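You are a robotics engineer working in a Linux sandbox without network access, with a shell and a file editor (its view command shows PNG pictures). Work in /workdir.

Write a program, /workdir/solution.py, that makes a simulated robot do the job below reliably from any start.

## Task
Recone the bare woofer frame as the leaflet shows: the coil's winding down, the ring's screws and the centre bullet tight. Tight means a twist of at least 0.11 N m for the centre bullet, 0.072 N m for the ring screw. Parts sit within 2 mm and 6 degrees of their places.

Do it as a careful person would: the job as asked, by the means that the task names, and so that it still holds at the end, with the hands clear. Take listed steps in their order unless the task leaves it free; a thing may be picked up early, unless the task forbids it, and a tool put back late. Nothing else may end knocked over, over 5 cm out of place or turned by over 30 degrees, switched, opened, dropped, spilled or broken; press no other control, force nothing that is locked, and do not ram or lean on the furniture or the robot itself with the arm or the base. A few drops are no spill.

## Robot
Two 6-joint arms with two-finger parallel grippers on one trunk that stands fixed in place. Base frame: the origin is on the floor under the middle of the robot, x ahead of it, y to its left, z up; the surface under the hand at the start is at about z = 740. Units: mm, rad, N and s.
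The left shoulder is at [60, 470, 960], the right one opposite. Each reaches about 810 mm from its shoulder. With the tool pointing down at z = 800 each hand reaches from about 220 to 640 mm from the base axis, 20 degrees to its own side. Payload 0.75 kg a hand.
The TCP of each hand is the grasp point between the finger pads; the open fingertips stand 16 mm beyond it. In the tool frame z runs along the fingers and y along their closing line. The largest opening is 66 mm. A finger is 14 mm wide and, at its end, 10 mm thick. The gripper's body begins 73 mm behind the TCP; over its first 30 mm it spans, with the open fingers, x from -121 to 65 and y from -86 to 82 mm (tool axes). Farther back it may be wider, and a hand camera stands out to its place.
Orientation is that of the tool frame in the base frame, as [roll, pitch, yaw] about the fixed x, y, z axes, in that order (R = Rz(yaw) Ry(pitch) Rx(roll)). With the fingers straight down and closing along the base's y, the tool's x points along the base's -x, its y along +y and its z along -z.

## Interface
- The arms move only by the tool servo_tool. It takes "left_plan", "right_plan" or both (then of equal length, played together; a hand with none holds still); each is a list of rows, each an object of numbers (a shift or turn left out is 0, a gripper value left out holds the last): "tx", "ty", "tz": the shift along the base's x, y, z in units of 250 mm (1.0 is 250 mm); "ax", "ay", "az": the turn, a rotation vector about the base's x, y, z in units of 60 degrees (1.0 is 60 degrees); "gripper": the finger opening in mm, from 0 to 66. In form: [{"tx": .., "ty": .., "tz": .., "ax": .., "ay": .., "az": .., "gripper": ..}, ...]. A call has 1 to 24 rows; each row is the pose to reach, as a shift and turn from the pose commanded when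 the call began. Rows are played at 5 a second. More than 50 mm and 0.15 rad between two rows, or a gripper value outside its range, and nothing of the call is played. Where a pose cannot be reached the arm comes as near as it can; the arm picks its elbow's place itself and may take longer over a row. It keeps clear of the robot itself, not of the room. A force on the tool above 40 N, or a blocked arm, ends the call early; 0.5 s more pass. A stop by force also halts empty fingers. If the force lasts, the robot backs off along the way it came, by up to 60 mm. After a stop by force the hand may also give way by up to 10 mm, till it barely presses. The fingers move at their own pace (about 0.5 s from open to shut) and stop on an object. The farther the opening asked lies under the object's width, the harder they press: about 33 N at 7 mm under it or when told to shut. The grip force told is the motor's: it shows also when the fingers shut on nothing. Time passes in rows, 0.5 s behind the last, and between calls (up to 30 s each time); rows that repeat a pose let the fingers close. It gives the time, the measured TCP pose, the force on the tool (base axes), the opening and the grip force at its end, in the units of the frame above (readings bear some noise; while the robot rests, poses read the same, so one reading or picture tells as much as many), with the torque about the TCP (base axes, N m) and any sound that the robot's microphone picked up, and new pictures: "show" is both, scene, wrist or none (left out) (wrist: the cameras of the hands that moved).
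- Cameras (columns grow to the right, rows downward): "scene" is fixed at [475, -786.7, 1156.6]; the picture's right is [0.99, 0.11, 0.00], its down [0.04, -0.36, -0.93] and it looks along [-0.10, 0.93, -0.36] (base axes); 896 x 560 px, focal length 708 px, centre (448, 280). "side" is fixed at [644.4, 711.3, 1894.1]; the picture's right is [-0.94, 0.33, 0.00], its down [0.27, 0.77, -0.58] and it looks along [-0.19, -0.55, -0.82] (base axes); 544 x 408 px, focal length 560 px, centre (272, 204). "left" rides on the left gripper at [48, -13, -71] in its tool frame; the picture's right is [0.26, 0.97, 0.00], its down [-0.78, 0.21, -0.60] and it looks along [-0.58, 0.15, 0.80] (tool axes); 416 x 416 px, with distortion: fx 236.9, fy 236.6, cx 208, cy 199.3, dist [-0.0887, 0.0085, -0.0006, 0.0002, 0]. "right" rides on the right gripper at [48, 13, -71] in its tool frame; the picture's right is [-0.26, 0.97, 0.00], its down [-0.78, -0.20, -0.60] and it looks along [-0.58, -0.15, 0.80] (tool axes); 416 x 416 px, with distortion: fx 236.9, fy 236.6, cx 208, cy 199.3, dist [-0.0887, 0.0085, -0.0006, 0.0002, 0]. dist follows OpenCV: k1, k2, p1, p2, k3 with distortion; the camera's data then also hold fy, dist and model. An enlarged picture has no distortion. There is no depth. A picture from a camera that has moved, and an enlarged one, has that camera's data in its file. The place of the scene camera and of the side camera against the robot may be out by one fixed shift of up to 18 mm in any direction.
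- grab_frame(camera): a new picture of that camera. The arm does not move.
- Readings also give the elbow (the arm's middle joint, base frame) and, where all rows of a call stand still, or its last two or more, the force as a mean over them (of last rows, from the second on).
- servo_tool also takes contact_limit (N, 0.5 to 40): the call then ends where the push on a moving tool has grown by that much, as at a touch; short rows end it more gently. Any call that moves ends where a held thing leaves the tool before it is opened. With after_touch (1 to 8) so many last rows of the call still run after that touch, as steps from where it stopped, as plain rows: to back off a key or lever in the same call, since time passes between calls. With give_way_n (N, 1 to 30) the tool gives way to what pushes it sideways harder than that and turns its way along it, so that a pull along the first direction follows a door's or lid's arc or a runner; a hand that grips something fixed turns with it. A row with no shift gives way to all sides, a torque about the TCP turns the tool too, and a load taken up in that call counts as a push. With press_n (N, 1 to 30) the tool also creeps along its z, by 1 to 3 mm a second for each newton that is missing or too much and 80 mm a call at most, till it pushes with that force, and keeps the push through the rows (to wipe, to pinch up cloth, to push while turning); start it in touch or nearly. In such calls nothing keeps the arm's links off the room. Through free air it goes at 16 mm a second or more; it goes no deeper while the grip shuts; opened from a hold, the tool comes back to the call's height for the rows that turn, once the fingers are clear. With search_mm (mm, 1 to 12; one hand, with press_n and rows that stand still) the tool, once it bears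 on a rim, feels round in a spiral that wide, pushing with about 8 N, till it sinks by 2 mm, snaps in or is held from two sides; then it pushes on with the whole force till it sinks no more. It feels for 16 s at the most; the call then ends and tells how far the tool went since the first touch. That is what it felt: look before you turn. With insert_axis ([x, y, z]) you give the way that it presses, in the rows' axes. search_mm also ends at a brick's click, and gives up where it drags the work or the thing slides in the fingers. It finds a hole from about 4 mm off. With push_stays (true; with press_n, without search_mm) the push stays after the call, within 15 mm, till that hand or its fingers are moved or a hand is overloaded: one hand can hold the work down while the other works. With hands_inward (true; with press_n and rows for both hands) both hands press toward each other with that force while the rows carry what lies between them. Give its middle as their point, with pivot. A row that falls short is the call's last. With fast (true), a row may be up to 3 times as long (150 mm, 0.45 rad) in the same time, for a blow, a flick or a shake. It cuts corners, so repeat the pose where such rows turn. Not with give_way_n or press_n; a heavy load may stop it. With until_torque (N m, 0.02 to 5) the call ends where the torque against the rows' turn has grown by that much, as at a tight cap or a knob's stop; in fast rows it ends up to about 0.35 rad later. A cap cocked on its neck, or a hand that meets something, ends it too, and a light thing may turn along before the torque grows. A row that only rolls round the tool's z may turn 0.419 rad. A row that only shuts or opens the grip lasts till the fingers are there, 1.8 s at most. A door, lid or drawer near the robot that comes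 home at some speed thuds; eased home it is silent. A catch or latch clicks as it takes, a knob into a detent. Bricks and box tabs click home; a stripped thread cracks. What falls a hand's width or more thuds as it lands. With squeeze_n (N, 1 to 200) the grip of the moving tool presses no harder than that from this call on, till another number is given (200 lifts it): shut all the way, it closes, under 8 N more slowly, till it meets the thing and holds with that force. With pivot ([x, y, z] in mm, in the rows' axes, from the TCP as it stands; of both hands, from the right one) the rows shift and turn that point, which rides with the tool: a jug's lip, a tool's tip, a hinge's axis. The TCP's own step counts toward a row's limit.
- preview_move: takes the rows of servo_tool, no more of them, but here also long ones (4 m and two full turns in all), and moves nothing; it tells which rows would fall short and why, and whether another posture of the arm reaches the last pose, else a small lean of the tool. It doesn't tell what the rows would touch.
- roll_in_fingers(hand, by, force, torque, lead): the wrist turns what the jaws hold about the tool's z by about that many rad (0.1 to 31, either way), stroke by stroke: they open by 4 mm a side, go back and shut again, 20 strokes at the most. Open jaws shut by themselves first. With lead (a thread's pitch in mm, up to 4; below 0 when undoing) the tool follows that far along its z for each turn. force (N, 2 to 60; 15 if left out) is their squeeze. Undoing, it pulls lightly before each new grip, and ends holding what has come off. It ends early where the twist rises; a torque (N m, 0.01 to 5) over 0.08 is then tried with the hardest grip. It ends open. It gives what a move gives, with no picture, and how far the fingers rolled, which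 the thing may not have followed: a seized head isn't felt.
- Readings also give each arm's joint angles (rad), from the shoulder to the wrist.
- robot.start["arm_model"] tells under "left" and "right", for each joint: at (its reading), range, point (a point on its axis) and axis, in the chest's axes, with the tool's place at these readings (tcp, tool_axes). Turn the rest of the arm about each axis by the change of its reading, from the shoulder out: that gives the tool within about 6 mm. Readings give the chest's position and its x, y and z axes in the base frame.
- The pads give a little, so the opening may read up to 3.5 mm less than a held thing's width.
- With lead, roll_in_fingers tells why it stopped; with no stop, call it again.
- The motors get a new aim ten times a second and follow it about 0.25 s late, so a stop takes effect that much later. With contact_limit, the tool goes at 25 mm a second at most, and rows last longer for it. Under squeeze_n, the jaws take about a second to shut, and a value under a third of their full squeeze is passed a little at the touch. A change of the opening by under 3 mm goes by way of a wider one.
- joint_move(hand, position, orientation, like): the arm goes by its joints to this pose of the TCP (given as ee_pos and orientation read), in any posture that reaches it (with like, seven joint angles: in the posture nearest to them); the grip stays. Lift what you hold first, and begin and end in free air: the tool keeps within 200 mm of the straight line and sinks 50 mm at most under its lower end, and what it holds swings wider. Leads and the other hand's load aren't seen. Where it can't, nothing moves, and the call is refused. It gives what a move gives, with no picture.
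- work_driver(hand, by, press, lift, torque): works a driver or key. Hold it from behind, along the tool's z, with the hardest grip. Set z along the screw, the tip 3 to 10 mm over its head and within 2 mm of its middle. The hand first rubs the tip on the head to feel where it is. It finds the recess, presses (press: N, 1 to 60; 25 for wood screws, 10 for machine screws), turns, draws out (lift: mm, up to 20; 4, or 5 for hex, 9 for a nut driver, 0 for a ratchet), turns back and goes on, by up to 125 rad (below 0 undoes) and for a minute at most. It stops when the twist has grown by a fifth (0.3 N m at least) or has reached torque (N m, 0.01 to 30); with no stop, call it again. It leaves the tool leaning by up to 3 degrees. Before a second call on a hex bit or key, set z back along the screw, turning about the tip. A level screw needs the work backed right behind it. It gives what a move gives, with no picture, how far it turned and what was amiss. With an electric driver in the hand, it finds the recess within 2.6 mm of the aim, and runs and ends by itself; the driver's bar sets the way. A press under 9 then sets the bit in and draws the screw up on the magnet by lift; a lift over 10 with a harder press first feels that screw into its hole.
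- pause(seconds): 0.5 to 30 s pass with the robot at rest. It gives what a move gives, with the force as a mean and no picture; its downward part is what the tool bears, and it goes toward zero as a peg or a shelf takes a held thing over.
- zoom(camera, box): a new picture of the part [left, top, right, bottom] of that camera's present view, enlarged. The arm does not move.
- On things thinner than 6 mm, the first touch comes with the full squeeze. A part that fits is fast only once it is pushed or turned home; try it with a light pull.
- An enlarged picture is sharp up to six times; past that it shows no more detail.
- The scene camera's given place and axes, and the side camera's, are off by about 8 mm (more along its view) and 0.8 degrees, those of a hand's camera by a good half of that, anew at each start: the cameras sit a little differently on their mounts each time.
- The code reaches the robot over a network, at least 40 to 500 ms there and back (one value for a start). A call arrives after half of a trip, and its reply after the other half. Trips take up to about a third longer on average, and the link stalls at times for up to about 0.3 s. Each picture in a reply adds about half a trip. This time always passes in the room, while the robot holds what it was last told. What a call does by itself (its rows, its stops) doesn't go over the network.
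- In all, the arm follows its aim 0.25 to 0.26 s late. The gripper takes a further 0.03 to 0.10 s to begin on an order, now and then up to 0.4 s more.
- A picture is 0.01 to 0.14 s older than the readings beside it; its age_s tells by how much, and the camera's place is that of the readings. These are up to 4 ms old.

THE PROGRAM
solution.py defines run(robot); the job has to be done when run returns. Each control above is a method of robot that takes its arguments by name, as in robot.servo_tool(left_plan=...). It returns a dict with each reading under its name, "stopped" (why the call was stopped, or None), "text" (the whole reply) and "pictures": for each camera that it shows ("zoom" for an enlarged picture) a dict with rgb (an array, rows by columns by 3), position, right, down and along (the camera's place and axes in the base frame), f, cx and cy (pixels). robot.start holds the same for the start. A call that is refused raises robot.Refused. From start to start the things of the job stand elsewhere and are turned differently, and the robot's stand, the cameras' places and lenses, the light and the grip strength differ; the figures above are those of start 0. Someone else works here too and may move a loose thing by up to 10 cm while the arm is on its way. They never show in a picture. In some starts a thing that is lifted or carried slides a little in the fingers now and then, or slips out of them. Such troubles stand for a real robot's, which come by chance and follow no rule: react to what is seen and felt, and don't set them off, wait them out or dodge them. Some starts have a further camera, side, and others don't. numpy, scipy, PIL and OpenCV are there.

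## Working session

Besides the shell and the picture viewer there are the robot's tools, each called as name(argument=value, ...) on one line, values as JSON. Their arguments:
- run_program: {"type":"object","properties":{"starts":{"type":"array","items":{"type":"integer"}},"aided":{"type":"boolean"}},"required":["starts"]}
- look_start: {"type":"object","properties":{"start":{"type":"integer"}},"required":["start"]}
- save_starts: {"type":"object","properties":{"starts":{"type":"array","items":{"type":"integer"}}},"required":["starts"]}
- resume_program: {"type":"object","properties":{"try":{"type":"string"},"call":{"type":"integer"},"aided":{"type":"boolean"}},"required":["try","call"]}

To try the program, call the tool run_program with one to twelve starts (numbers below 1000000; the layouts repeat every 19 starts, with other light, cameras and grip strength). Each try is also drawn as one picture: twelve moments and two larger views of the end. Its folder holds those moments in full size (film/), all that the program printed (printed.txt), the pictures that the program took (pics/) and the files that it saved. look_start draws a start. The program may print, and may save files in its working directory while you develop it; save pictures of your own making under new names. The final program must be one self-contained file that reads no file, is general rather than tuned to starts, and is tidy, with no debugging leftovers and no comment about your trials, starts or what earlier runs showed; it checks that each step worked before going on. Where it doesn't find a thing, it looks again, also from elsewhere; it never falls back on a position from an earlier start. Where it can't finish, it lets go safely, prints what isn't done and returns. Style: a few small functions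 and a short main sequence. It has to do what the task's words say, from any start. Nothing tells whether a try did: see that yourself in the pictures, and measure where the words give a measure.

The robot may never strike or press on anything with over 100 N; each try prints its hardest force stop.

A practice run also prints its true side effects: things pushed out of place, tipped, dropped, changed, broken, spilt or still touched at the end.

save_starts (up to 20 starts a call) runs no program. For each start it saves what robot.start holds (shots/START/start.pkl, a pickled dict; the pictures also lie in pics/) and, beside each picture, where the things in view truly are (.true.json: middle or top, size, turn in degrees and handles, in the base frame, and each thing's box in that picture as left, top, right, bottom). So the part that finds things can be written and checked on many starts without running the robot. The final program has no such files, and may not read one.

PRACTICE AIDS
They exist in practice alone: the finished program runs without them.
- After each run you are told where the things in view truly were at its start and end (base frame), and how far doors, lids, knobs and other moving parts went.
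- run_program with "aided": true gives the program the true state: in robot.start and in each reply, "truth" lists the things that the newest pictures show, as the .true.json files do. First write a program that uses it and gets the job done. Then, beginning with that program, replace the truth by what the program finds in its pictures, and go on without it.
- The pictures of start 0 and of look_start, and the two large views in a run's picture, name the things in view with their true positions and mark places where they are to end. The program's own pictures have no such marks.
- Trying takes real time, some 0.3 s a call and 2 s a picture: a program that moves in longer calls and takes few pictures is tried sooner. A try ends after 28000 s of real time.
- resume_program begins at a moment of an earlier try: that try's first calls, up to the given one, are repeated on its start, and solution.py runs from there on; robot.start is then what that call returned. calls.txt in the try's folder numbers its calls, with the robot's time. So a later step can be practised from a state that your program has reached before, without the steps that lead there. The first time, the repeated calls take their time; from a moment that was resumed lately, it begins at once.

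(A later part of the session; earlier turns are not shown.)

run_program(starts=[2,4,5,6,7,8,10,12,3,14,1,9], aided=true)

```text
start 2: the program ran to its end; ended at 1152 s after 783 calls; force stops 0; side effects: none; picture: runs/028_start2/film.png
truly, at the start (base frame, mm): bare woofer frame middle [371.0, 114.0, 776.0], turned -177.0 degrees; voice coil middle [504.0, 117.0, 760.0], turned -15.0 degrees; spider ring middle [329.0, 324.0, 754.0], turned -94.0 degrees; paper cone middle [470.0, 334.0, 758.0], turned 40.0 degrees; clamp ring middle [387.0, -117.0, 744.0], turned -52.0 degrees; centre bullet middle [519.0, 179.0, 777.0], turned 157.0 degrees; ring screw middle [295.0, -64.0, 749.0], turned 105.0 degrees; ring screw middle [471.0, 210.0, 749.0], turned -37.0 degrees; ring screw middle [491.0, 49.0, 749.0], turned 20.0 degrees; ring screw middle [481.0, -68.0, 749.0], turned -44.0 degrees; electric cross screwdriver middle [549.0, -147.0, 899.0], turned -90.0 degrees; way bar (green end pushed in: it drives in; red: o middle [544.0, -147.0, 848.0], slid to 5.0 (shut -5.0, open 5.0); cross screwdriver middle [550.0, -234.0, 841.0], turned -90.0 degrees; electric cross screwdriver shaft middle [550.0, -147.0, 795.0], turned to -0.0 degrees (shut 0.0, open 360.0)
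truly, at the end (base frame, mm): bare woofer frame middle [460.0, 118.0, 776.0], turned -91.0 degrees; voice coil middle [459.0, 118.0, 772.0], turned -153.0 degrees; spider ring middle [460.0, 118.0, 778.0], turned -46.0 degrees; paper cone middle [459.0, 118.0, 796.0], turned 73.0 degrees; clamp ring middle [459.0, 118.0, 809.0], turned 44.0 degrees; centre bullet middle [519.0, 179.0, 777.0], turned 157.0 degrees; ring screw middle [507.0, 69.0, 811.0], turned 34.0 degrees; ring screw middle [411.0, 70.0, 811.0], turned 157.0 degrees; ring screw middle [412.0, 166.0, 812.0], turned -36.0 degrees; ring screw middle [481.0, -68.0, 749.0], turned -44.0 degrees; scrap tray middle [420.0, -490.0, 754.0], turned -90.0 degrees; cross screwdriver middle [550.0, -234.0, 841.0], turned -90.0 degrees; mini-speaker body middle [380.0, -680.0, 767.0], turned -90.0 degrees; electric cross screwdriver middle [549.0, -147.0, 899.0], turned -90.0 degrees
truly, parts that move: way bar (green end pushed in: it drives in; red: o slides from -5 (shut) to 5 (open) mm: 5 at the start, 5 to 5 on the way, 5 at the end; electric cross screwdriver shaft turns from 0 (shut) to 360 (open) degrees: -0 at the start, -0 to -0 on the way, -0 at the end
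Trying again: the fingers missed the screw.
Trying again: the fingers missed the screw.
Trying again: the fingers missed the screw.
Trying again: the fingers missed the screw.
Trying again: no arm can turn the screw.
Stopped: no arm can turn the screw. Not done: screw, bullet.

start 4: the program ran to its end; ended at 1147 s after 604 calls; force stops 0; side effects: none; picture: runs/028_start4/film.png
truly, at the start (base frame, mm): bare woofer frame middle [412.0, 29.0, 776.0], turned -86.0 degrees; voice coil middle [373.0, 170.0, 760.0], turned -99.0 degrees; spider ring middle [388.0, 285.0, 754.0], turned -99.0 degrees; paper cone middle [569.0, 221.0, 759.0], turned -20.0 degrees; clamp ring middle [446.0, -176.0, 744.0], turned -85.0 degrees; centre bullet middle [591.0, 89.0, 777.0], turned 45.0 degrees; ring screw middle [424.0, 189.0, 749.0], turned -112.0 degrees; ring screw middle [518.0, 8.0, 749.0], turned 101.0 degrees; ring screw middle [475.0, -80.0, 749.0], turned 157.0 degrees; ring screw middle [362.0, -79.0, 749.0], turned 10.0 degrees; electric cross screwdriver middle [599.0, -198.0, 899.0], turned -90.0 degrees; way bar (green end pushed in: it drives in; red: o middle [594.0, -198.0, 848.0], slid to 5.0 (shut -5.0, open 5.0); electric cross screwdriver shaft middle [600.0, -198.0, 795.0], turned to -0.0 degrees (shut 0.0, open 360.0); cross screwdriver middle [600.0, -284.0, 841.0], turned -90.0 degrees
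truly, at the end (base frame, mm): bare woofer frame middle [413.0, 29.0, 776.0], turned -87.0 degrees; voice coil middle [413.0, 29.0, 772.0], turned -101.0 degrees; spider ring middle [413.0, 29.0, 778.0], turned -109.0 degrees; paper cone middle [413.0, 30.0, 796.0], turned -50.0 degrees; clamp ring middle [413.0, 30.0, 809.0], turned 3.0 degrees; centre bullet middle [591.0, 89.0, 777.0], turned 45.0 degrees; ring screw middle [424.0, 189.0, 749.0], turned -112.0 degrees; ring screw middle [518.0, 8.0, 749.0], turned 101.0 degrees; ring screw middle [475.0, -80.0, 749.0], turned 157.0 degrees; ring screw middle [362.0, -79.0, 749.0], turned 10.0 degrees; scrap tray middle [470.0, -540.0, 754.0], turned -90.0 degrees; cross screwdriver middle [600.0, -284.0, 841.0], turned -90.0 degrees; electric cross screwdriver middle [599.0, -198.0, 899.0], turned -90.0 degrees
truly, parts that move: way bar (green end pushed in: it drives in; red: o slides from -5 (shut) to 5 (open) mm: 5 at the start, 5 to 5 on the way, 5 at the end; electric cross screwdriver shaft turns from 0 (shut) to 360 (open) degrees: -0 at the start, -0 to -0 on the way, -0 at the end
Trying again: the ring slipped out of the fingers.
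Trying again: the ring is not to be seen.
Trying again: the ring is not to be seen.
Stopped: the ring is not to be seen. Not done: ring, screw, bullet.

start 5: the program ran to its end; ended at 1152 s after 654 calls; force stops 2, the hardest at 40 N; side effects: none; picture: runs/028_start5/film.png
truly, at the start (base frame, mm): bare woofer frame middle [373.0, 53.0, 776.0], turned -94.0 degrees; voice coil middle [492.0, 117.0, 760.0], turned 159.0 degrees; spider ring middle [333.0, 283.0, 754.0], turned -95.0 degrees; paper cone middle [475.0, 230.0, 762.0], turned -90.0 degrees; clamp ring middle [377.0, -219.0, 744.0], turned -133.0 degrees; centre bullet middle [570.0, 113.0, 777.0], turned -121.0 degrees; ring screw middle [314.0, -57.0, 749.0], turned -1.0 degrees; ring screw middle [558.0, 57.0, 749.0], turned 14.0 degrees; ring screw middle [483.0, -17.0, 749.0], turned 89.0 degrees; ring screw middle [462.0, -52.0, 749.0], turned 172.0 degrees; electric cross screwdriver middle [549.0, -198.0, 899.0], turned -90.0 degrees; way bar (green end pushed in: it drives in; red: o middle [544.0, -198.0, 848.0], slid to 5.0 (shut -5.0, open 5.0); cross screwdriver middle [550.0, -284.0, 841.0], turned -90.0 degrees; electric cross screwdriver shaft middle [550.0, -198.0, 795.0], turned to -0.0 degrees (shut 0.0, open 360.0)
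truly, at the end (base frame, mm): bare woofer frame middle [375.0, 52.0, 776.0], turned -93.0 degrees; voice coil middle [375.0, 52.0, 772.0], turned -168.0 degrees; spider ring middle [375.0, 52.0, 778.0], turned -120.0 degrees; paper cone middle [375.0, 52.0, 796.0], turned -107.0 degrees; clamp ring middle [375.0, 53.0, 809.0], turned -3.0 degrees; centre bullet middle [570.0, 113.0, 777.0], turned -121.0 degrees; ring screw middle [176.0, -19.0, 49.0], turned -67.0 degrees; ring screw middle [558.0, 57.0, 749.0], turned 14.0 degrees; ring screw middle [483.0, -17.0, 749.0], turned 89.0 degrees; ring screw middle [462.0, -52.0, 749.0], turned 172.0 degrees; scrap tray middle [420.0, -540.0, 754.0], turned -90.0 degrees; cross screwdriver middle [550.0, -284.0, 841.0], turned -90.0 degrees; electric cross screwdriver middle [549.0, -198.0, 899.0], turned -90.0 degrees; way bar (green end pushed in: it drives in; red: o middle [544.0, -198.0, 848.0], slid to 5.0 (shut -5.0, open 5.0)
truly, parts that move: way bar (green end pushed in: it drives in; red: o slides from -5 (shut) to 5 (open) mm: 5 at the start, 5 to 5 on the way, 5 at the end; electric cross screwdriver shaft turns from 0 (shut) to 360 (open) degrees: -0 at the start, -0 to -0 on the way, -0 at the end
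Trying again: the coil is not where it was.
Trying again: the fingers missed the screw.
Trying again: the fingers missed the screw.
Trying again: the fingers missed the screw.
Stopped: the fingers missed the screw. Not done: screw, bullet.

start 6: the program ran to its end; ended at 1523 s after 1086 calls; force stops 2, the hardest at 40 N; side effects: wf screw1 on the floor; picture: runs/028_start6/film.png
truly, at the start (base frame, mm): bare woofer frame middle [415.0, -112.0, 776.0], turned -92.0 degrees; voice coil middle [342.0, 29.0, 760.0], turned -29.0 degrees; spider ring middle [335.0, 130.0, 754.0], turned -90.0 degrees; paper cone middle [520.0, 119.0, 755.0], turned 146.0 degrees; clamp ring middle [371.0, -304.0, 744.0], turned -77.0 degrees; centre bullet middle [550.0, -53.0, 777.0], turned 63.0 degrees; ring screw middle [579.0, -105.0, 749.0], turned 92.0 degrees; ring screw middle [547.0, -91.0, 749.0], turned 139.0 degrees; ring screw middle [282.0, -98.0, 749.0], turned -39.0 degrees; ring screw middle [609.0, -137.0, 749.0], turned -2.0 degrees; electric cross screwdriver middle [549.0, -348.0, 899.0], turned -90.0 degrees; way bar (green end pushed in: it drives in; red: o middle [544.0, -348.0, 848.0], slid to 5.0 (shut -5.0, open 5.0); cross screwdriver middle [550.0, -434.0, 841.0], turned -90.0 degrees; electric cross screwdriver shaft middle [550.0, -348.0, 795.0], turned to -0.0 degrees (shut 0.0, open 360.0); leaflet middle [763.0, -44.0, 873.0], turned -85.0 degrees; scrap tray middle [420.0, -690.0, 754.0], turned -90.0 degrees
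truly, at the end (base frame, mm): bare woofer frame middle [403.0, -111.0, 776.0], turned -120.0 degrees; voice coil middle [403.0, -111.0, 772.0], turned -69.0 degrees; spider ring middle [403.0, -111.0, 778.0], turned 179.0 degrees; paper cone middle [403.0, -111.0, 796.0], turned 88.0 degrees; clamp ring middle [403.0, -111.0, 809.0], turned -75.0 degrees; centre bullet middle [550.0, -53.0, 777.0], turned 63.0 degrees; ring screw middle [421.0, -176.0, 808.0], turned -27.0 degrees; ring screw middle [114.0, -271.0, 3.0], turned -7.0 degrees; ring screw middle [386.0, -45.0, 811.0], turned 155.0 degrees; ring screw middle [469.0, -93.0, 809.0], turned 148.0 degrees; electric cross screwdriver middle [549.0, -348.0, 899.0], turned -90.0 degrees; cross screwdriver middle [550.0, -434.0, 841.0], turned -90.0 degrees; way bar (green end pushed in: it drives in; red: o middle [544.0, -348.0, 848.0], slid to 5.0 (shut -5.0, open 5.0); electric cross screwdriver shaft middle [550.0, -348.0, 795.0], turned to -0.0 degrees (shut 0.0, open 360.0)
truly, parts that move: way bar (green end pushed in: it drives in; red: o slides from -5 (shut) to 5 (open) mm: 5 at the start, 5 to 5 on the way, 5 at the end; electric cross screwdriver shaft turns from 0 (shut) to 360 (open) degrees: -0 at the start, -0 to -0 on the way, -0 at the end
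Trying again: the fingers missed the screw.
Trying again: the fingers missed the screw.
Trying again: the fingers missed the screw.
Trying again: the fingers missed the screw.
Stopped: the fingers missed the screw. Not done: screw, bullet.

start 7: the program ran to its end; ended at 1111 s after 790 calls; force stops 0; side effects: none; picture: runs/028_start7/film.png
truly, at the start (base frame, mm): bare woofer frame middle [351.0, -48.0, 776.0], turned 91.0 degrees; voice coil middle [491.0, 69.0, 760.0], turned -23.0 degrees; spider ring middle [335.0, 230.0, 754.0], turned -90.0 degrees; paper cone middle [475.0, 180.0, 762.0], turned -90.0 degrees; clamp ring middle [401.0, -321.0, 744.0], turned -98.0 degrees; centre bullet middle [480.0, -94.0, 777.0], turned 9.0 degrees; ring screw middle [294.0, 117.0, 749.0], turned -154.0 degrees; ring screw middle [358.0, -189.0, 749.0], turned -5.0 degrees; ring screw middle [381.0, 98.0, 749.0], turned -101.0 degrees; ring screw middle [567.0, 175.0, 749.0], turned -47.0 degrees; electric cross screwdriver middle [549.0, -248.0, 899.0], turned -90.0 degrees; way bar (green end pushed in: it drives in; red: o middle [544.0, -248.0, 848.0], slid to 5.0 (shut -5.0, open 5.0); electric cross screwdriver shaft middle [550.0, -248.0, 795.0], turned to -0.0 degrees (shut 0.0, open 360.0); cross screwdriver middle [550.0, -334.0, 841.0], turned -90.0 degrees
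truly, at the end (base frame, mm): bare woofer frame middle [354.0, -48.0, 776.0], turned 94.0 degrees; voice coil middle [354.0, -49.0, 772.0], turned -23.0 degrees; spider ring middle [354.0, -48.0, 778.0], turned -131.0 degrees; paper cone middle [354.0, -48.0, 796.0], turned -116.0 degrees; clamp ring middle [355.0, -49.0, 809.0], turned -86.0 degrees; centre bullet middle [480.0, -94.0, 777.0], turned 9.0 degrees; ring screw middle [294.0, 117.0, 749.0], turned -154.0 degrees; ring screw middle [269.0, 52.0, 743.0], turned 170.0 degrees; ring screw middle [567.0, 175.0, 749.0], turned -47.0 degrees; cross screwdriver middle [550.0, -334.0, 841.0], turned -90.0 degrees; electric cross screwdriver middle [549.0, -248.0, 899.0], turned -90.0 degrees; scrap tray middle [420.0, -590.0, 754.0], turned -90.0 degrees; way bar (green end pushed in: it drives in; red: o middle [544.0, -248.0, 848.0], slid to 5.0 (shut -5.0, open 5.0); electric cross screwdriver shaft middle [550.0, -248.0, 795.0], turned to -0.0 degrees (shut 0.0, open 360.0)
truly, parts that move: way bar (green end pushed in: it drives in; red: o slides from -5 (shut) to 5 (open) mm: 5 at the start, 5 to 5 on the way, 5 at the end; electric cross screwdriver shaft turns from 0 (shut) to 360 (open) degrees: -0 at the start, -0 to -0 on the way, -0 at the end
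Trying again: the ring does not go down to its seat.
Trying again: the fingers missed the screw.
Trying again: the fingers missed the screw.
Trying again: the fingers missed the screw.
Stopped: the fingers missed the screw. Not done: screw, bullet.

start 8: the program ran to its end; ended at 1512 s after 1008 calls; force stops 0; side effects: none; picture: runs/028_start8/film.png
truly, at the start (base frame, mm): bare woofer frame middle [365.0, -76.0, 776.0], turned 85.0 degrees; voice coil middle [535.0, -64.0, 760.0], turned 160.0 degrees; spider ring middle [335.0, 130.0, 754.0], turned -90.0 degrees; paper cone middle [517.0, 114.0, 758.0], turned -146.0 degrees; clamp ring middle [385.0, -320.0, 744.0], turned -90.0 degrees; centre bullet middle [573.0, -128.0, 777.0], turned 90.0 degrees; ring screw middle [297.0, 43.0, 749.0], turned 61.0 degrees; ring screw middle [426.0, -426.0, 749.0], turned -48.0 degrees; ring screw middle [477.0, -270.0, 749.0], turned 46.0 degrees; ring screw middle [359.0, -207.0, 749.0], turned -61.0 degrees; electric cross screwdriver middle [549.0, -347.0, 899.0], turned -90.0 degrees; way bar (green end pushed in: it drives in; red: o middle [544.0, -347.0, 848.0], slid to 5.0 (shut -5.0, open 5.0); cross screwdriver middle [550.0, -434.0, 841.0], turned -90.0 degrees; electric cross screwdriver shaft middle [550.0, -347.0, 795.0], turned to -0.0 degrees (shut 0.0, open 360.0)
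truly, at the end (base frame, mm): bare woofer frame middle [354.0, -75.0, 776.0], turned 75.0 degrees; voice coil middle [353.0, -75.0, 772.0], turned 157.0 degrees; spider ring middle [354.0, -74.0, 778.0], turned -72.0 degrees; paper cone middle [354.0, -74.0, 796.0], turned 178.0 degrees; clamp ring middle [354.0, -75.0, 809.0], turned -15.0 degrees; centre bullet middle [573.0, -128.0, 777.0], turned 90.0 degrees; ring screw middle [295.0, -109.0, 808.0], turned -120.0 degrees; ring screw middle [319.0, -16.0, 811.0], turned 169.0 degrees; ring screw middle [464.0, -198.0, 743.0], turned 41.0 degrees; ring screw middle [388.0, -133.0, 812.0], turned 132.0 degrees; electric cross screwdriver middle [549.0, -347.0, 899.0], turned -90.0 degrees; cross screwdriver middle [550.0, -434.0, 841.0], turned -90.0 degrees; way bar (green end pushed in: it drives in; red: o middle [544.0, -347.0, 848.0], slid to 5.0 (shut -5.0, open 5.0); electric cross screwdriver shaft middle [550.0, -347.0, 795.0], turned to -0.0 degrees (shut 0.0, open 360.0)
truly, parts that move: way bar (green end pushed in: it drives in; red: o slides from -5 (shut) to 5 (open) mm: 5 at the start, 5 to 5 on the way, 5 at the end; electric cross screwdriver shaft turns from 0 (shut) to 360 (open) degrees: -0 at the start, -0 to -0 on the way, -0 at the end
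Trying again: the fingers missed the screw.
Trying again: the screw is no longer under the hand.
Trying again: the fingers missed the screw.
Trying again: the fingers missed the screw.
Stopped: the fingers missed the screw. Not done: screw, bullet.

start 10: the program ran to its end; ended at 777 s after 497 calls; force stops 0; side effects: none; picture: runs/028_start10/film.png
truly, at the start (base frame, mm): bare woofer frame middle [377.0, 22.0, 776.0], turned -87.0 degrees; voice coil middle [316.0, 398.0, 760.0], turned 11.0 degrees; spider ring middle [335.0, 280.0, 754.0], turned -90.0 degrees; paper cone middle [464.0, 281.0, 758.0], turned -126.0 degrees; clamp ring middle [361.0, -159.0, 744.0], turned -95.0 degrees; centre bullet middle [517.0, 156.0, 777.0], turned 169.0 degrees; ring screw middle [455.0, 150.0, 749.0], turned 104.0 degrees; ring screw middle [472.0, -127.0, 749.0], turned 177.0 degrees; ring screw middle [421.0, -244.0, 749.0], turned -151.0 degrees; ring screw middle [479.0, -69.0, 749.0], turned -163.0 degrees; electric cross screwdriver middle [549.0, -198.0, 899.0], turned -90.0 degrees; way bar (green end pushed in: it drives in; red: o middle [544.0, -198.0, 848.0], slid to 5.0 (shut -5.0, open 5.0); cross screwdriver middle [550.0, -284.0, 841.0], turned -90.0 degrees; electric cross screwdriver shaft middle [550.0, -198.0, 795.0], turned to -0.0 degrees (shut 0.0, open 360.0)
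truly, at the end (base frame, mm): bare woofer frame middle [298.0, -80.0, 776.0], turned 90.0 degrees; voice coil middle [298.0, -79.0, 772.0], turned 162.0 degrees; spider ring middle [297.0, -79.0, 778.0], turned 74.0 degrees; paper cone middle [298.0, -79.0, 796.0], turned -50.0 degrees; clamp ring middle [298.0, -80.0, 809.0], turned 0.0 degrees; centre bullet middle [517.0, 156.0, 777.0], turned 169.0 degrees; ring screw middle [455.0, 150.0, 749.0], turned 104.0 degrees; ring screw middle [472.0, -127.0, 749.0], turned 177.0 degrees; ring screw middle [346.0, -32.0, 812.0], turned -33.0 degrees; ring screw middle [479.0, -69.0, 749.0], turned -163.0 degrees; cross screwdriver middle [550.0, -284.0, 841.0], turned -90.0 degrees; scrap tray middle [420.0, -540.0, 754.0], turned -90.0 degrees; electric cross screwdriver middle [549.0, -198.0, 899.0], turned -90.0 degrees; way bar (green end pushed in: it drives in; red: o middle [544.0, -198.0, 848.0], slid to 5.0 (shut -5.0, open 5.0)
truly, parts that move: way bar (green end pushed in: it drives in; red: o slides from -5 (shut) to 5 (open) mm: 5 at the start, 5 to 5 on the way, 5 at the end; electric cross screwdriver shaft turns from 0 (shut) to 360 (open) degrees: -0 at the start, -0 to -0 on the way, -0 at the end
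Trying again: the fingers missed the screw.
Trying again: the fingers missed the screw.
Trying again: no arm can turn the screw.
Stopped: no arm can turn the screw. Not done: screw, bullet.

start 12: the program ran to its end; ended at 1246 s after 865 calls; force stops 0; side effects: none; picture: runs/028_start12/film.png
truly, at the start (base frame, mm): bare woofer frame middle [331.0, -43.0, 776.0], turned -84.0 degrees; voice coil middle [515.0, 28.0, 760.0], turned 142.0 degrees; spider ring middle [289.0, 179.0, 754.0], turned -83.0 degrees; paper cone middle [449.0, 235.0, 754.0], turned 170.0 degrees; clamp ring middle [316.0, -282.0, 744.0], turned -72.0 degrees; centre bullet middle [518.0, 81.0, 777.0], turned 123.0 degrees; ring screw middle [436.0, -61.0, 749.0], turned -100.0 degrees; ring screw middle [333.0, -282.0, 749.0], turned -59.0 degrees; ring screw middle [432.0, -295.0, 749.0], turned -141.0 degrees; ring screw middle [495.0, -33.0, 749.0], turned 142.0 degrees; electric cross screwdriver middle [499.0, -298.0, 899.0], turned -90.0 degrees; cross screwdriver middle [500.0, -384.0, 841.0], turned -90.0 degrees; way bar (green end pushed in: it drives in; red: o middle [494.0, -298.0, 848.0], slid to 5.0 (shut -5.0, open 5.0); electric cross screwdriver shaft middle [500.0, -298.0, 795.0], turned to -0.0 degrees (shut 0.0, open 360.0); scrap tray middle [370.0, -640.0, 754.0], turned -90.0 degrees; glue bottle middle [800.0, -430.0, 827.0], turned -90.0 degrees
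truly, at the end (base frame, mm): bare woofer frame middle [338.0, -38.0, 776.0], turned -82.0 degrees; voice coil middle [338.0, -38.0, 772.0], turned -103.0 degrees; spider ring middle [337.0, -38.0, 778.0], turned 11.0 degrees; paper cone middle [338.0, -38.0, 796.0], turned 143.0 degrees; clamp ring middle [321.0, -278.0, 744.0], turned -65.0 degrees; centre bullet middle [518.0, 81.0, 777.0], turned 123.0 degrees; ring screw middle [436.0, -61.0, 749.0], turned -100.0 degrees; ring screw middle [333.0, -282.0, 749.0], turned -59.0 degrees; ring screw middle [432.0, -295.0, 749.0], turned -141.0 degrees; ring screw middle [495.0, -33.0, 749.0], turned 142.0 degrees; electric cross screwdriver middle [499.0, -298.0, 899.0], turned -90.0 degrees; cross screwdriver middle [500.0, -384.0, 841.0], turned -90.0 degrees; way bar (green end pushed in: it drives in; red: o middle [494.0, -298.0, 848.0], slid to 5.0 (shut -5.0, open 5.0); electric cross screwdriver shaft middle [500.0, -298.0, 795.0], turned to -0.0 degrees (shut 0.0, open 360.0); scrap tray middle [370.0, -640.0, 754.0], turned -90.0 degrees
truly, parts that move: way bar (green end pushed in: it drives in; red: o slides from -5 (shut) to 5 (open) mm: 5 at the start, 5 to 5 on the way, 5 at the end; electric cross screwdriver shaft turns from 0 (shut) to 360 (open) degrees: -0 at the start, -0 to -0 on the way, -0 at the end
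Trying again: the ring slipped out of the fingers.
Trying again: the ring does not go down to its seat.
Trying again: the ring slipped out of the fingers.
Stopped: the ring does not go down to its seat. Not done: ring, screw, bullet.

start 3: the program ran to its end; ended at 714 s after 377 calls; force stops 0; side effects: none; picture: runs/028_start3/film.png
truly, at the start (base frame, mm): bare woofer frame middle [395.0, -33.0, 776.0], turned 97.0 degrees; voice coil middle [346.0, 326.0, 760.0], turned 85.0 degrees; spider ring middle [330.0, 224.0, 754.0], turned -93.0 degrees; paper cone middle [502.0, 287.0, 754.0], turned 58.0 degrees; clamp ring middle [405.0, -257.0, 744.0], turned -79.0 degrees; centre bullet middle [555.0, 13.0, 777.0], turned -114.0 degrees; ring screw middle [563.0, 138.0, 749.0], turned 44.0 degrees; ring screw middle [329.0, 124.0, 749.0], turned -111.0 degrees; ring screw middle [434.0, -302.0, 748.0], turned 99.0 degrees; ring screw middle [502.0, 87.0, 749.0], turned 119.0 degrees; electric cross screwdriver middle [549.0, -248.0, 899.0], turned -90.0 degrees; way bar (green end pushed in: it drives in; red: o middle [544.0, -248.0, 848.0], slid to 5.0 (shut -5.0, open 5.0); cross screwdriver middle [550.0, -334.0, 841.0], turned -90.0 degrees; electric cross screwdriver shaft middle [550.0, -248.0, 795.0], turned to -0.0 degrees (shut 0.0, open 360.0)
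truly, at the end (base frame, mm): bare woofer frame middle [395.0, -33.0, 776.0], turned 97.0 degrees; voice coil middle [300.0, 373.0, 755.0], turned 44.0 degrees; spider ring middle [326.0, 225.0, 754.0], turned -93.0 degrees; paper cone middle [496.0, 292.0, 754.0], turned 58.0 degrees; clamp ring middle [405.0, -257.0, 744.0], turned -79.0 degrees; centre bullet middle [551.0, 20.0, 777.0], turned -114.0 degrees; ring screw middle [539.0, 72.0, 743.0], turned 21.0 degrees; ring screw middle [329.0, 124.0, 749.0], turned -111.0 degrees; ring screw middle [434.0, -302.0, 748.0], turned 99.0 degrees; ring screw middle [502.0, 87.0, 749.0], turned 119.0 degrees; cross screwdriver middle [550.0, -334.0, 841.0], turned -90.0 degrees; electric cross screwdriver middle [549.0, -248.0, 899.0], turned -90.0 degrees; way bar (green end pushed in: it drives in; red: o middle [544.0, -248.0, 848.0], slid to 5.0 (shut -5.0, open 5.0); scrap tray middle [420.0, -590.0, 754.0], turned -90.0 degrees; electric cross screwdriver shaft middle [550.0, -248.0, 795.0], turned to -0.0 degrees (shut 0.0, open 360.0)
truly, parts that move: way bar (green end pushed in: it drives in; red: o slides from -5 (shut) to 5 (open) mm: 5 at the start, 5 to 5 on the way, 5 at the end; electric cross screwdriver shaft turns from 0 (shut) to 360 (open) degrees: -0 at the start, -0 to -0 on the way, -0 at the end

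start 14: the program ran to its end; ended at 909 s after 503 calls; force stops 0; side effects: none; picture: runs/028_start14/film.png
truly, at the start (base frame, mm): bare woofer frame middle [366.0, -10.0, 776.0], turned -4.0 degrees; voice coil middle [325.0, 119.0, 760.0], turned -123.0 degrees; spider ring middle [327.0, 226.0, 754.0], turned -90.0 degrees; paper cone middle [498.0, 230.0, 758.0], turned -73.0 degrees; clamp ring middle [387.0, -211.0, 744.0], turned -76.0 degrees; centre bullet middle [520.0, 57.0, 777.0], turned -82.0 degrees; ring screw middle [349.0, -216.0, 749.0], turned 72.0 degrees; ring screw middle [470.0, 97.0, 749.0], turned -156.0 degrees; ring screw middle [407.0, 103.0, 749.0], turned 118.0 degrees; ring screw middle [312.0, -189.0, 748.0], turned -112.0 degrees; electric cross screwdriver middle [549.0, -248.0, 899.0], turned -90.0 degrees; way bar (green end pushed in: it drives in; red: o middle [544.0, -248.0, 848.0], slid to 5.0 (shut -5.0, open 5.0); electric cross screwdriver shaft middle [550.0, -248.0, 795.0], turned to -0.0 degrees (shut 0.0, open 360.0); cross screwdriver middle [550.0, -334.0, 841.0], turned -90.0 degrees
truly, at the end (base frame, mm): bare woofer frame middle [366.0, -10.0, 776.0], turned -4.0 degrees; voice coil middle [272.0, 161.0, 755.0], turned -128.0 degrees; spider ring middle [322.0, 226.0, 754.0], turned -92.0 degrees; paper cone middle [487.0, 239.0, 755.0], turned -70.0 degrees; clamp ring middle [387.0, -211.0, 744.0], turned -76.0 degrees; centre bullet middle [513.0, 70.0, 777.0], turned -81.0 degrees; ring screw middle [350.0, -209.0, 743.0], turned 34.0 degrees; ring screw middle [470.0, 98.0, 749.0], turned -156.0 degrees; ring screw middle [412.0, 68.0, 749.0], turned -100.0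 degrees; ring screw middle [312.0, -189.0, 748.0], turned -112.0 degrees; cross screwdriver middle [550.0, -334.0, 841.0], turned -90.0 degrees; electric cross screwdriver middle [549.0, -248.0, 899.0], turned -90.0 degrees; way bar (green end pushed in: it drives in; red: o middle [544.0, -248.0, 848.0], slid to 5.0 (shut -5.0, open 5.0); electric cross screwdriver shaft middle [550.0, -248.0, 795.0], turned to -0.0 degrees (shut 0.0, open 360.0)
truly, parts that move: way bar (green end pushed in: it drives in; red: o slides from -5 (shut) to 5 (open) mm: 5 at the start, 5 to 5 on the way, 5 at the end; electric cross screwdriver shaft turns from 0 (shut) to 360 (open) degrees: -0 at the start, -0 to -0 on the way, -0 at the end

start 1: the program ran to its end; ended at 958 s after 493 calls; force stops 0; side effects: none; picture: runs/028_start1/film.png
truly, at the start (base frame, mm): bare woofer frame middle [359.0, 81.0, 776.0], turned -102.0 degrees; voice coil middle [403.0, 203.0, 760.0], turned -100.0 degrees; spider ring middle [338.0, 323.0, 754.0], turned -87.0 degrees; paper cone middle [495.0, 355.0, 754.0], turned -139.0 degrees; clamp ring middle [392.0, -195.0, 744.0], turned 4.0 degrees; centre bullet middle [504.0, -91.0, 777.0], turned -97.0 degrees; ring screw middle [574.0, 85.0, 749.0], turned -17.0 degrees; ring screw middle [382.0, -83.0, 749.0], turned 5.0 degrees; ring screw middle [560.0, 216.0, 749.0], turned -150.0 degrees; ring screw middle [494.0, 101.0, 749.0], turned 118.0 degrees; electric cross screwdriver middle [549.0, -148.0, 899.0], turned -90.0 degrees; way bar (green end pushed in: it drives in; red: o middle [544.0, -148.0, 848.0], slid to 5.0 (shut -5.0, open 5.0); cross screwdriver middle [550.0, -234.0, 841.0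], turned -90.0 degrees; electric cross screwdriver shaft middle [550.0, -148.0, 795.0], turned to -0.0 degrees (shut 0.0, open 360.0); leaflet middle [746.0, 225.0, 873.0], turned -84.0 degrees
truly, at the end (base frame, mm): bare woofer frame middle [359.0, 81.0, 776.0], turned -102.0 degrees; voice coil middle [413.0, 266.0, 755.0], turned 171.0 degrees; spider ring middle [340.0, 321.0, 754.0], turned -86.0 degrees; paper cone middle [488.0, 357.0, 754.0], turned -139.0 degrees; clamp ring middle [391.0, -195.0, 744.0], turned 4.0 degrees; centre bullet middle [465.0, -111.0, 752.0], turned 11.0 degrees; ring screw middle [573.0, 86.0, 749.0], turned -18.0 degrees; ring screw middle [382.0, -83.0, 749.0], turned 5.0 degrees; ring screw middle [559.0, 230.0, 743.0], turned 162.0 degrees; ring screw middle [507.0, 77.0, 743.0], turned -116.0 degrees; electric cross screwdriver middle [549.0, -148.0, 899.0], turned -90.0 degrees; way bar (green end pushed in: it drives in; red: o middle [544.0, -148.0, 848.0], slid to 5.0 (shut -5.0, open 5.0); scrap tray middle [420.0, -490.0, 754.0], turned -90.0 degrees; electric cross screwdriver shaft middle [550.0, -148.0, 795.0], turned to -0.0 degrees (shut 0.0, open 360.0); cross screwdriver middle [550.0, -234.0, 841.0], turned -90.0 degrees; mini-speaker body middle [380.0, -680.0, 767.0], turned -90.0 degrees
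truly, parts that move: way bar (green end pushed in: it drives in; red: o slides from -5 (shut) to 5 (open) mm: 5 at the start, 5 to 5 on the way, 5 at the end; electric cross screwdriver shaft turns from 0 (shut) to 360 (open) degrees: -0 at the start, -0 to -0 on the way, -0 at the end

start 9: the program ran to its end; ended at 804 s after 481 calls; force stops 0; side effects: none; picture: runs/028_start9/film.png
truly, at the start (base frame, mm): bare woofer frame middle [368.0, -18.0, 776.0], turned -90.0 degrees; voice coil middle [324.0, 117.0, 760.0], turned 84.0 degrees; spider ring middle [335.0, 230.0, 754.0], turned -91.0 degrees; paper cone middle [475.0, 180.0, 762.0], turned -90.0 degrees; clamp ring middle [394.0, -254.0, 744.0], turned -91.0 degrees; centre bullet middle [528.0, 41.0, 777.0], turned -85.0 degrees; ring screw middle [376.0, -120.0, 749.0], turned 37.0 degrees; ring screw middle [596.0, 230.0, 749.0], turned -158.0 degrees; ring screw middle [491.0, 75.0, 749.0], turned 162.0 degrees; ring screw middle [332.0, -132.0, 749.0], turned -76.0 degrees; electric cross screwdriver middle [549.0, -248.0, 899.0], turned -90.0 degrees; way bar (green end pushed in: it drives in; red: o middle [544.0, -248.0, 848.0], slid to 5.0 (shut -5.0, open 5.0); cross screwdriver middle [550.0, -334.0, 841.0], turned -90.0 degrees; electric cross screwdriver shaft middle [550.0, -248.0, 795.0], turned to -0.0 degrees (shut 0.0, open 360.0)
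truly, at the end (base frame, mm): bare woofer frame middle [368.0, -18.0, 776.0], turned -90.0 degrees; voice coil middle [268.0, 147.0, 755.0], turned 62.0 degrees; spider ring middle [330.0, 231.0, 754.0], turned -92.0 degrees; paper cone middle [474.0, 179.0, 762.0], turned -95.0 degrees; clamp ring middle [394.0, -254.0, 744.0], turned -91.0 degrees; centre bullet middle [530.0, 43.0, 752.0], turned -131.0 degrees; ring screw middle [596.0, 233.0, 749.0], turned -158.0 degrees; ring screw middle [491.0, 75.0, 749.0], turned 162.0 degrees; electric cross screwdriver middle [549.0, -248.0, 899.0], turned -90.0 degrees; cross screwdriver middle [550.0, -334.0, 841.0], turned -90.0 degrees; way bar (green end pushed in: it drives in; red: o middle [544.0, -248.0, 848.0], slid to 5.0 (shut -5.0, open 5.0); scrap tray middle [420.0, -590.0, 754.0], turned -90.0 degrees; electric cross screwdriver shaft middle [550.0, -248.0, 795.0], turned to -0.0 degrees (shut 0.0, open 360.0)
truly, parts that move: way bar (green end pushed in: it drives in; red: o slides from -5 (shut) to 5 (open) mm: 5 at the start, 5 to 5 on the way, 5 at the end; electric cross screwdriver shaft turns from 0 (shut) to 360 (open) degrees: -0 at the start, -0 to -0 on the way, -0 at the end
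```

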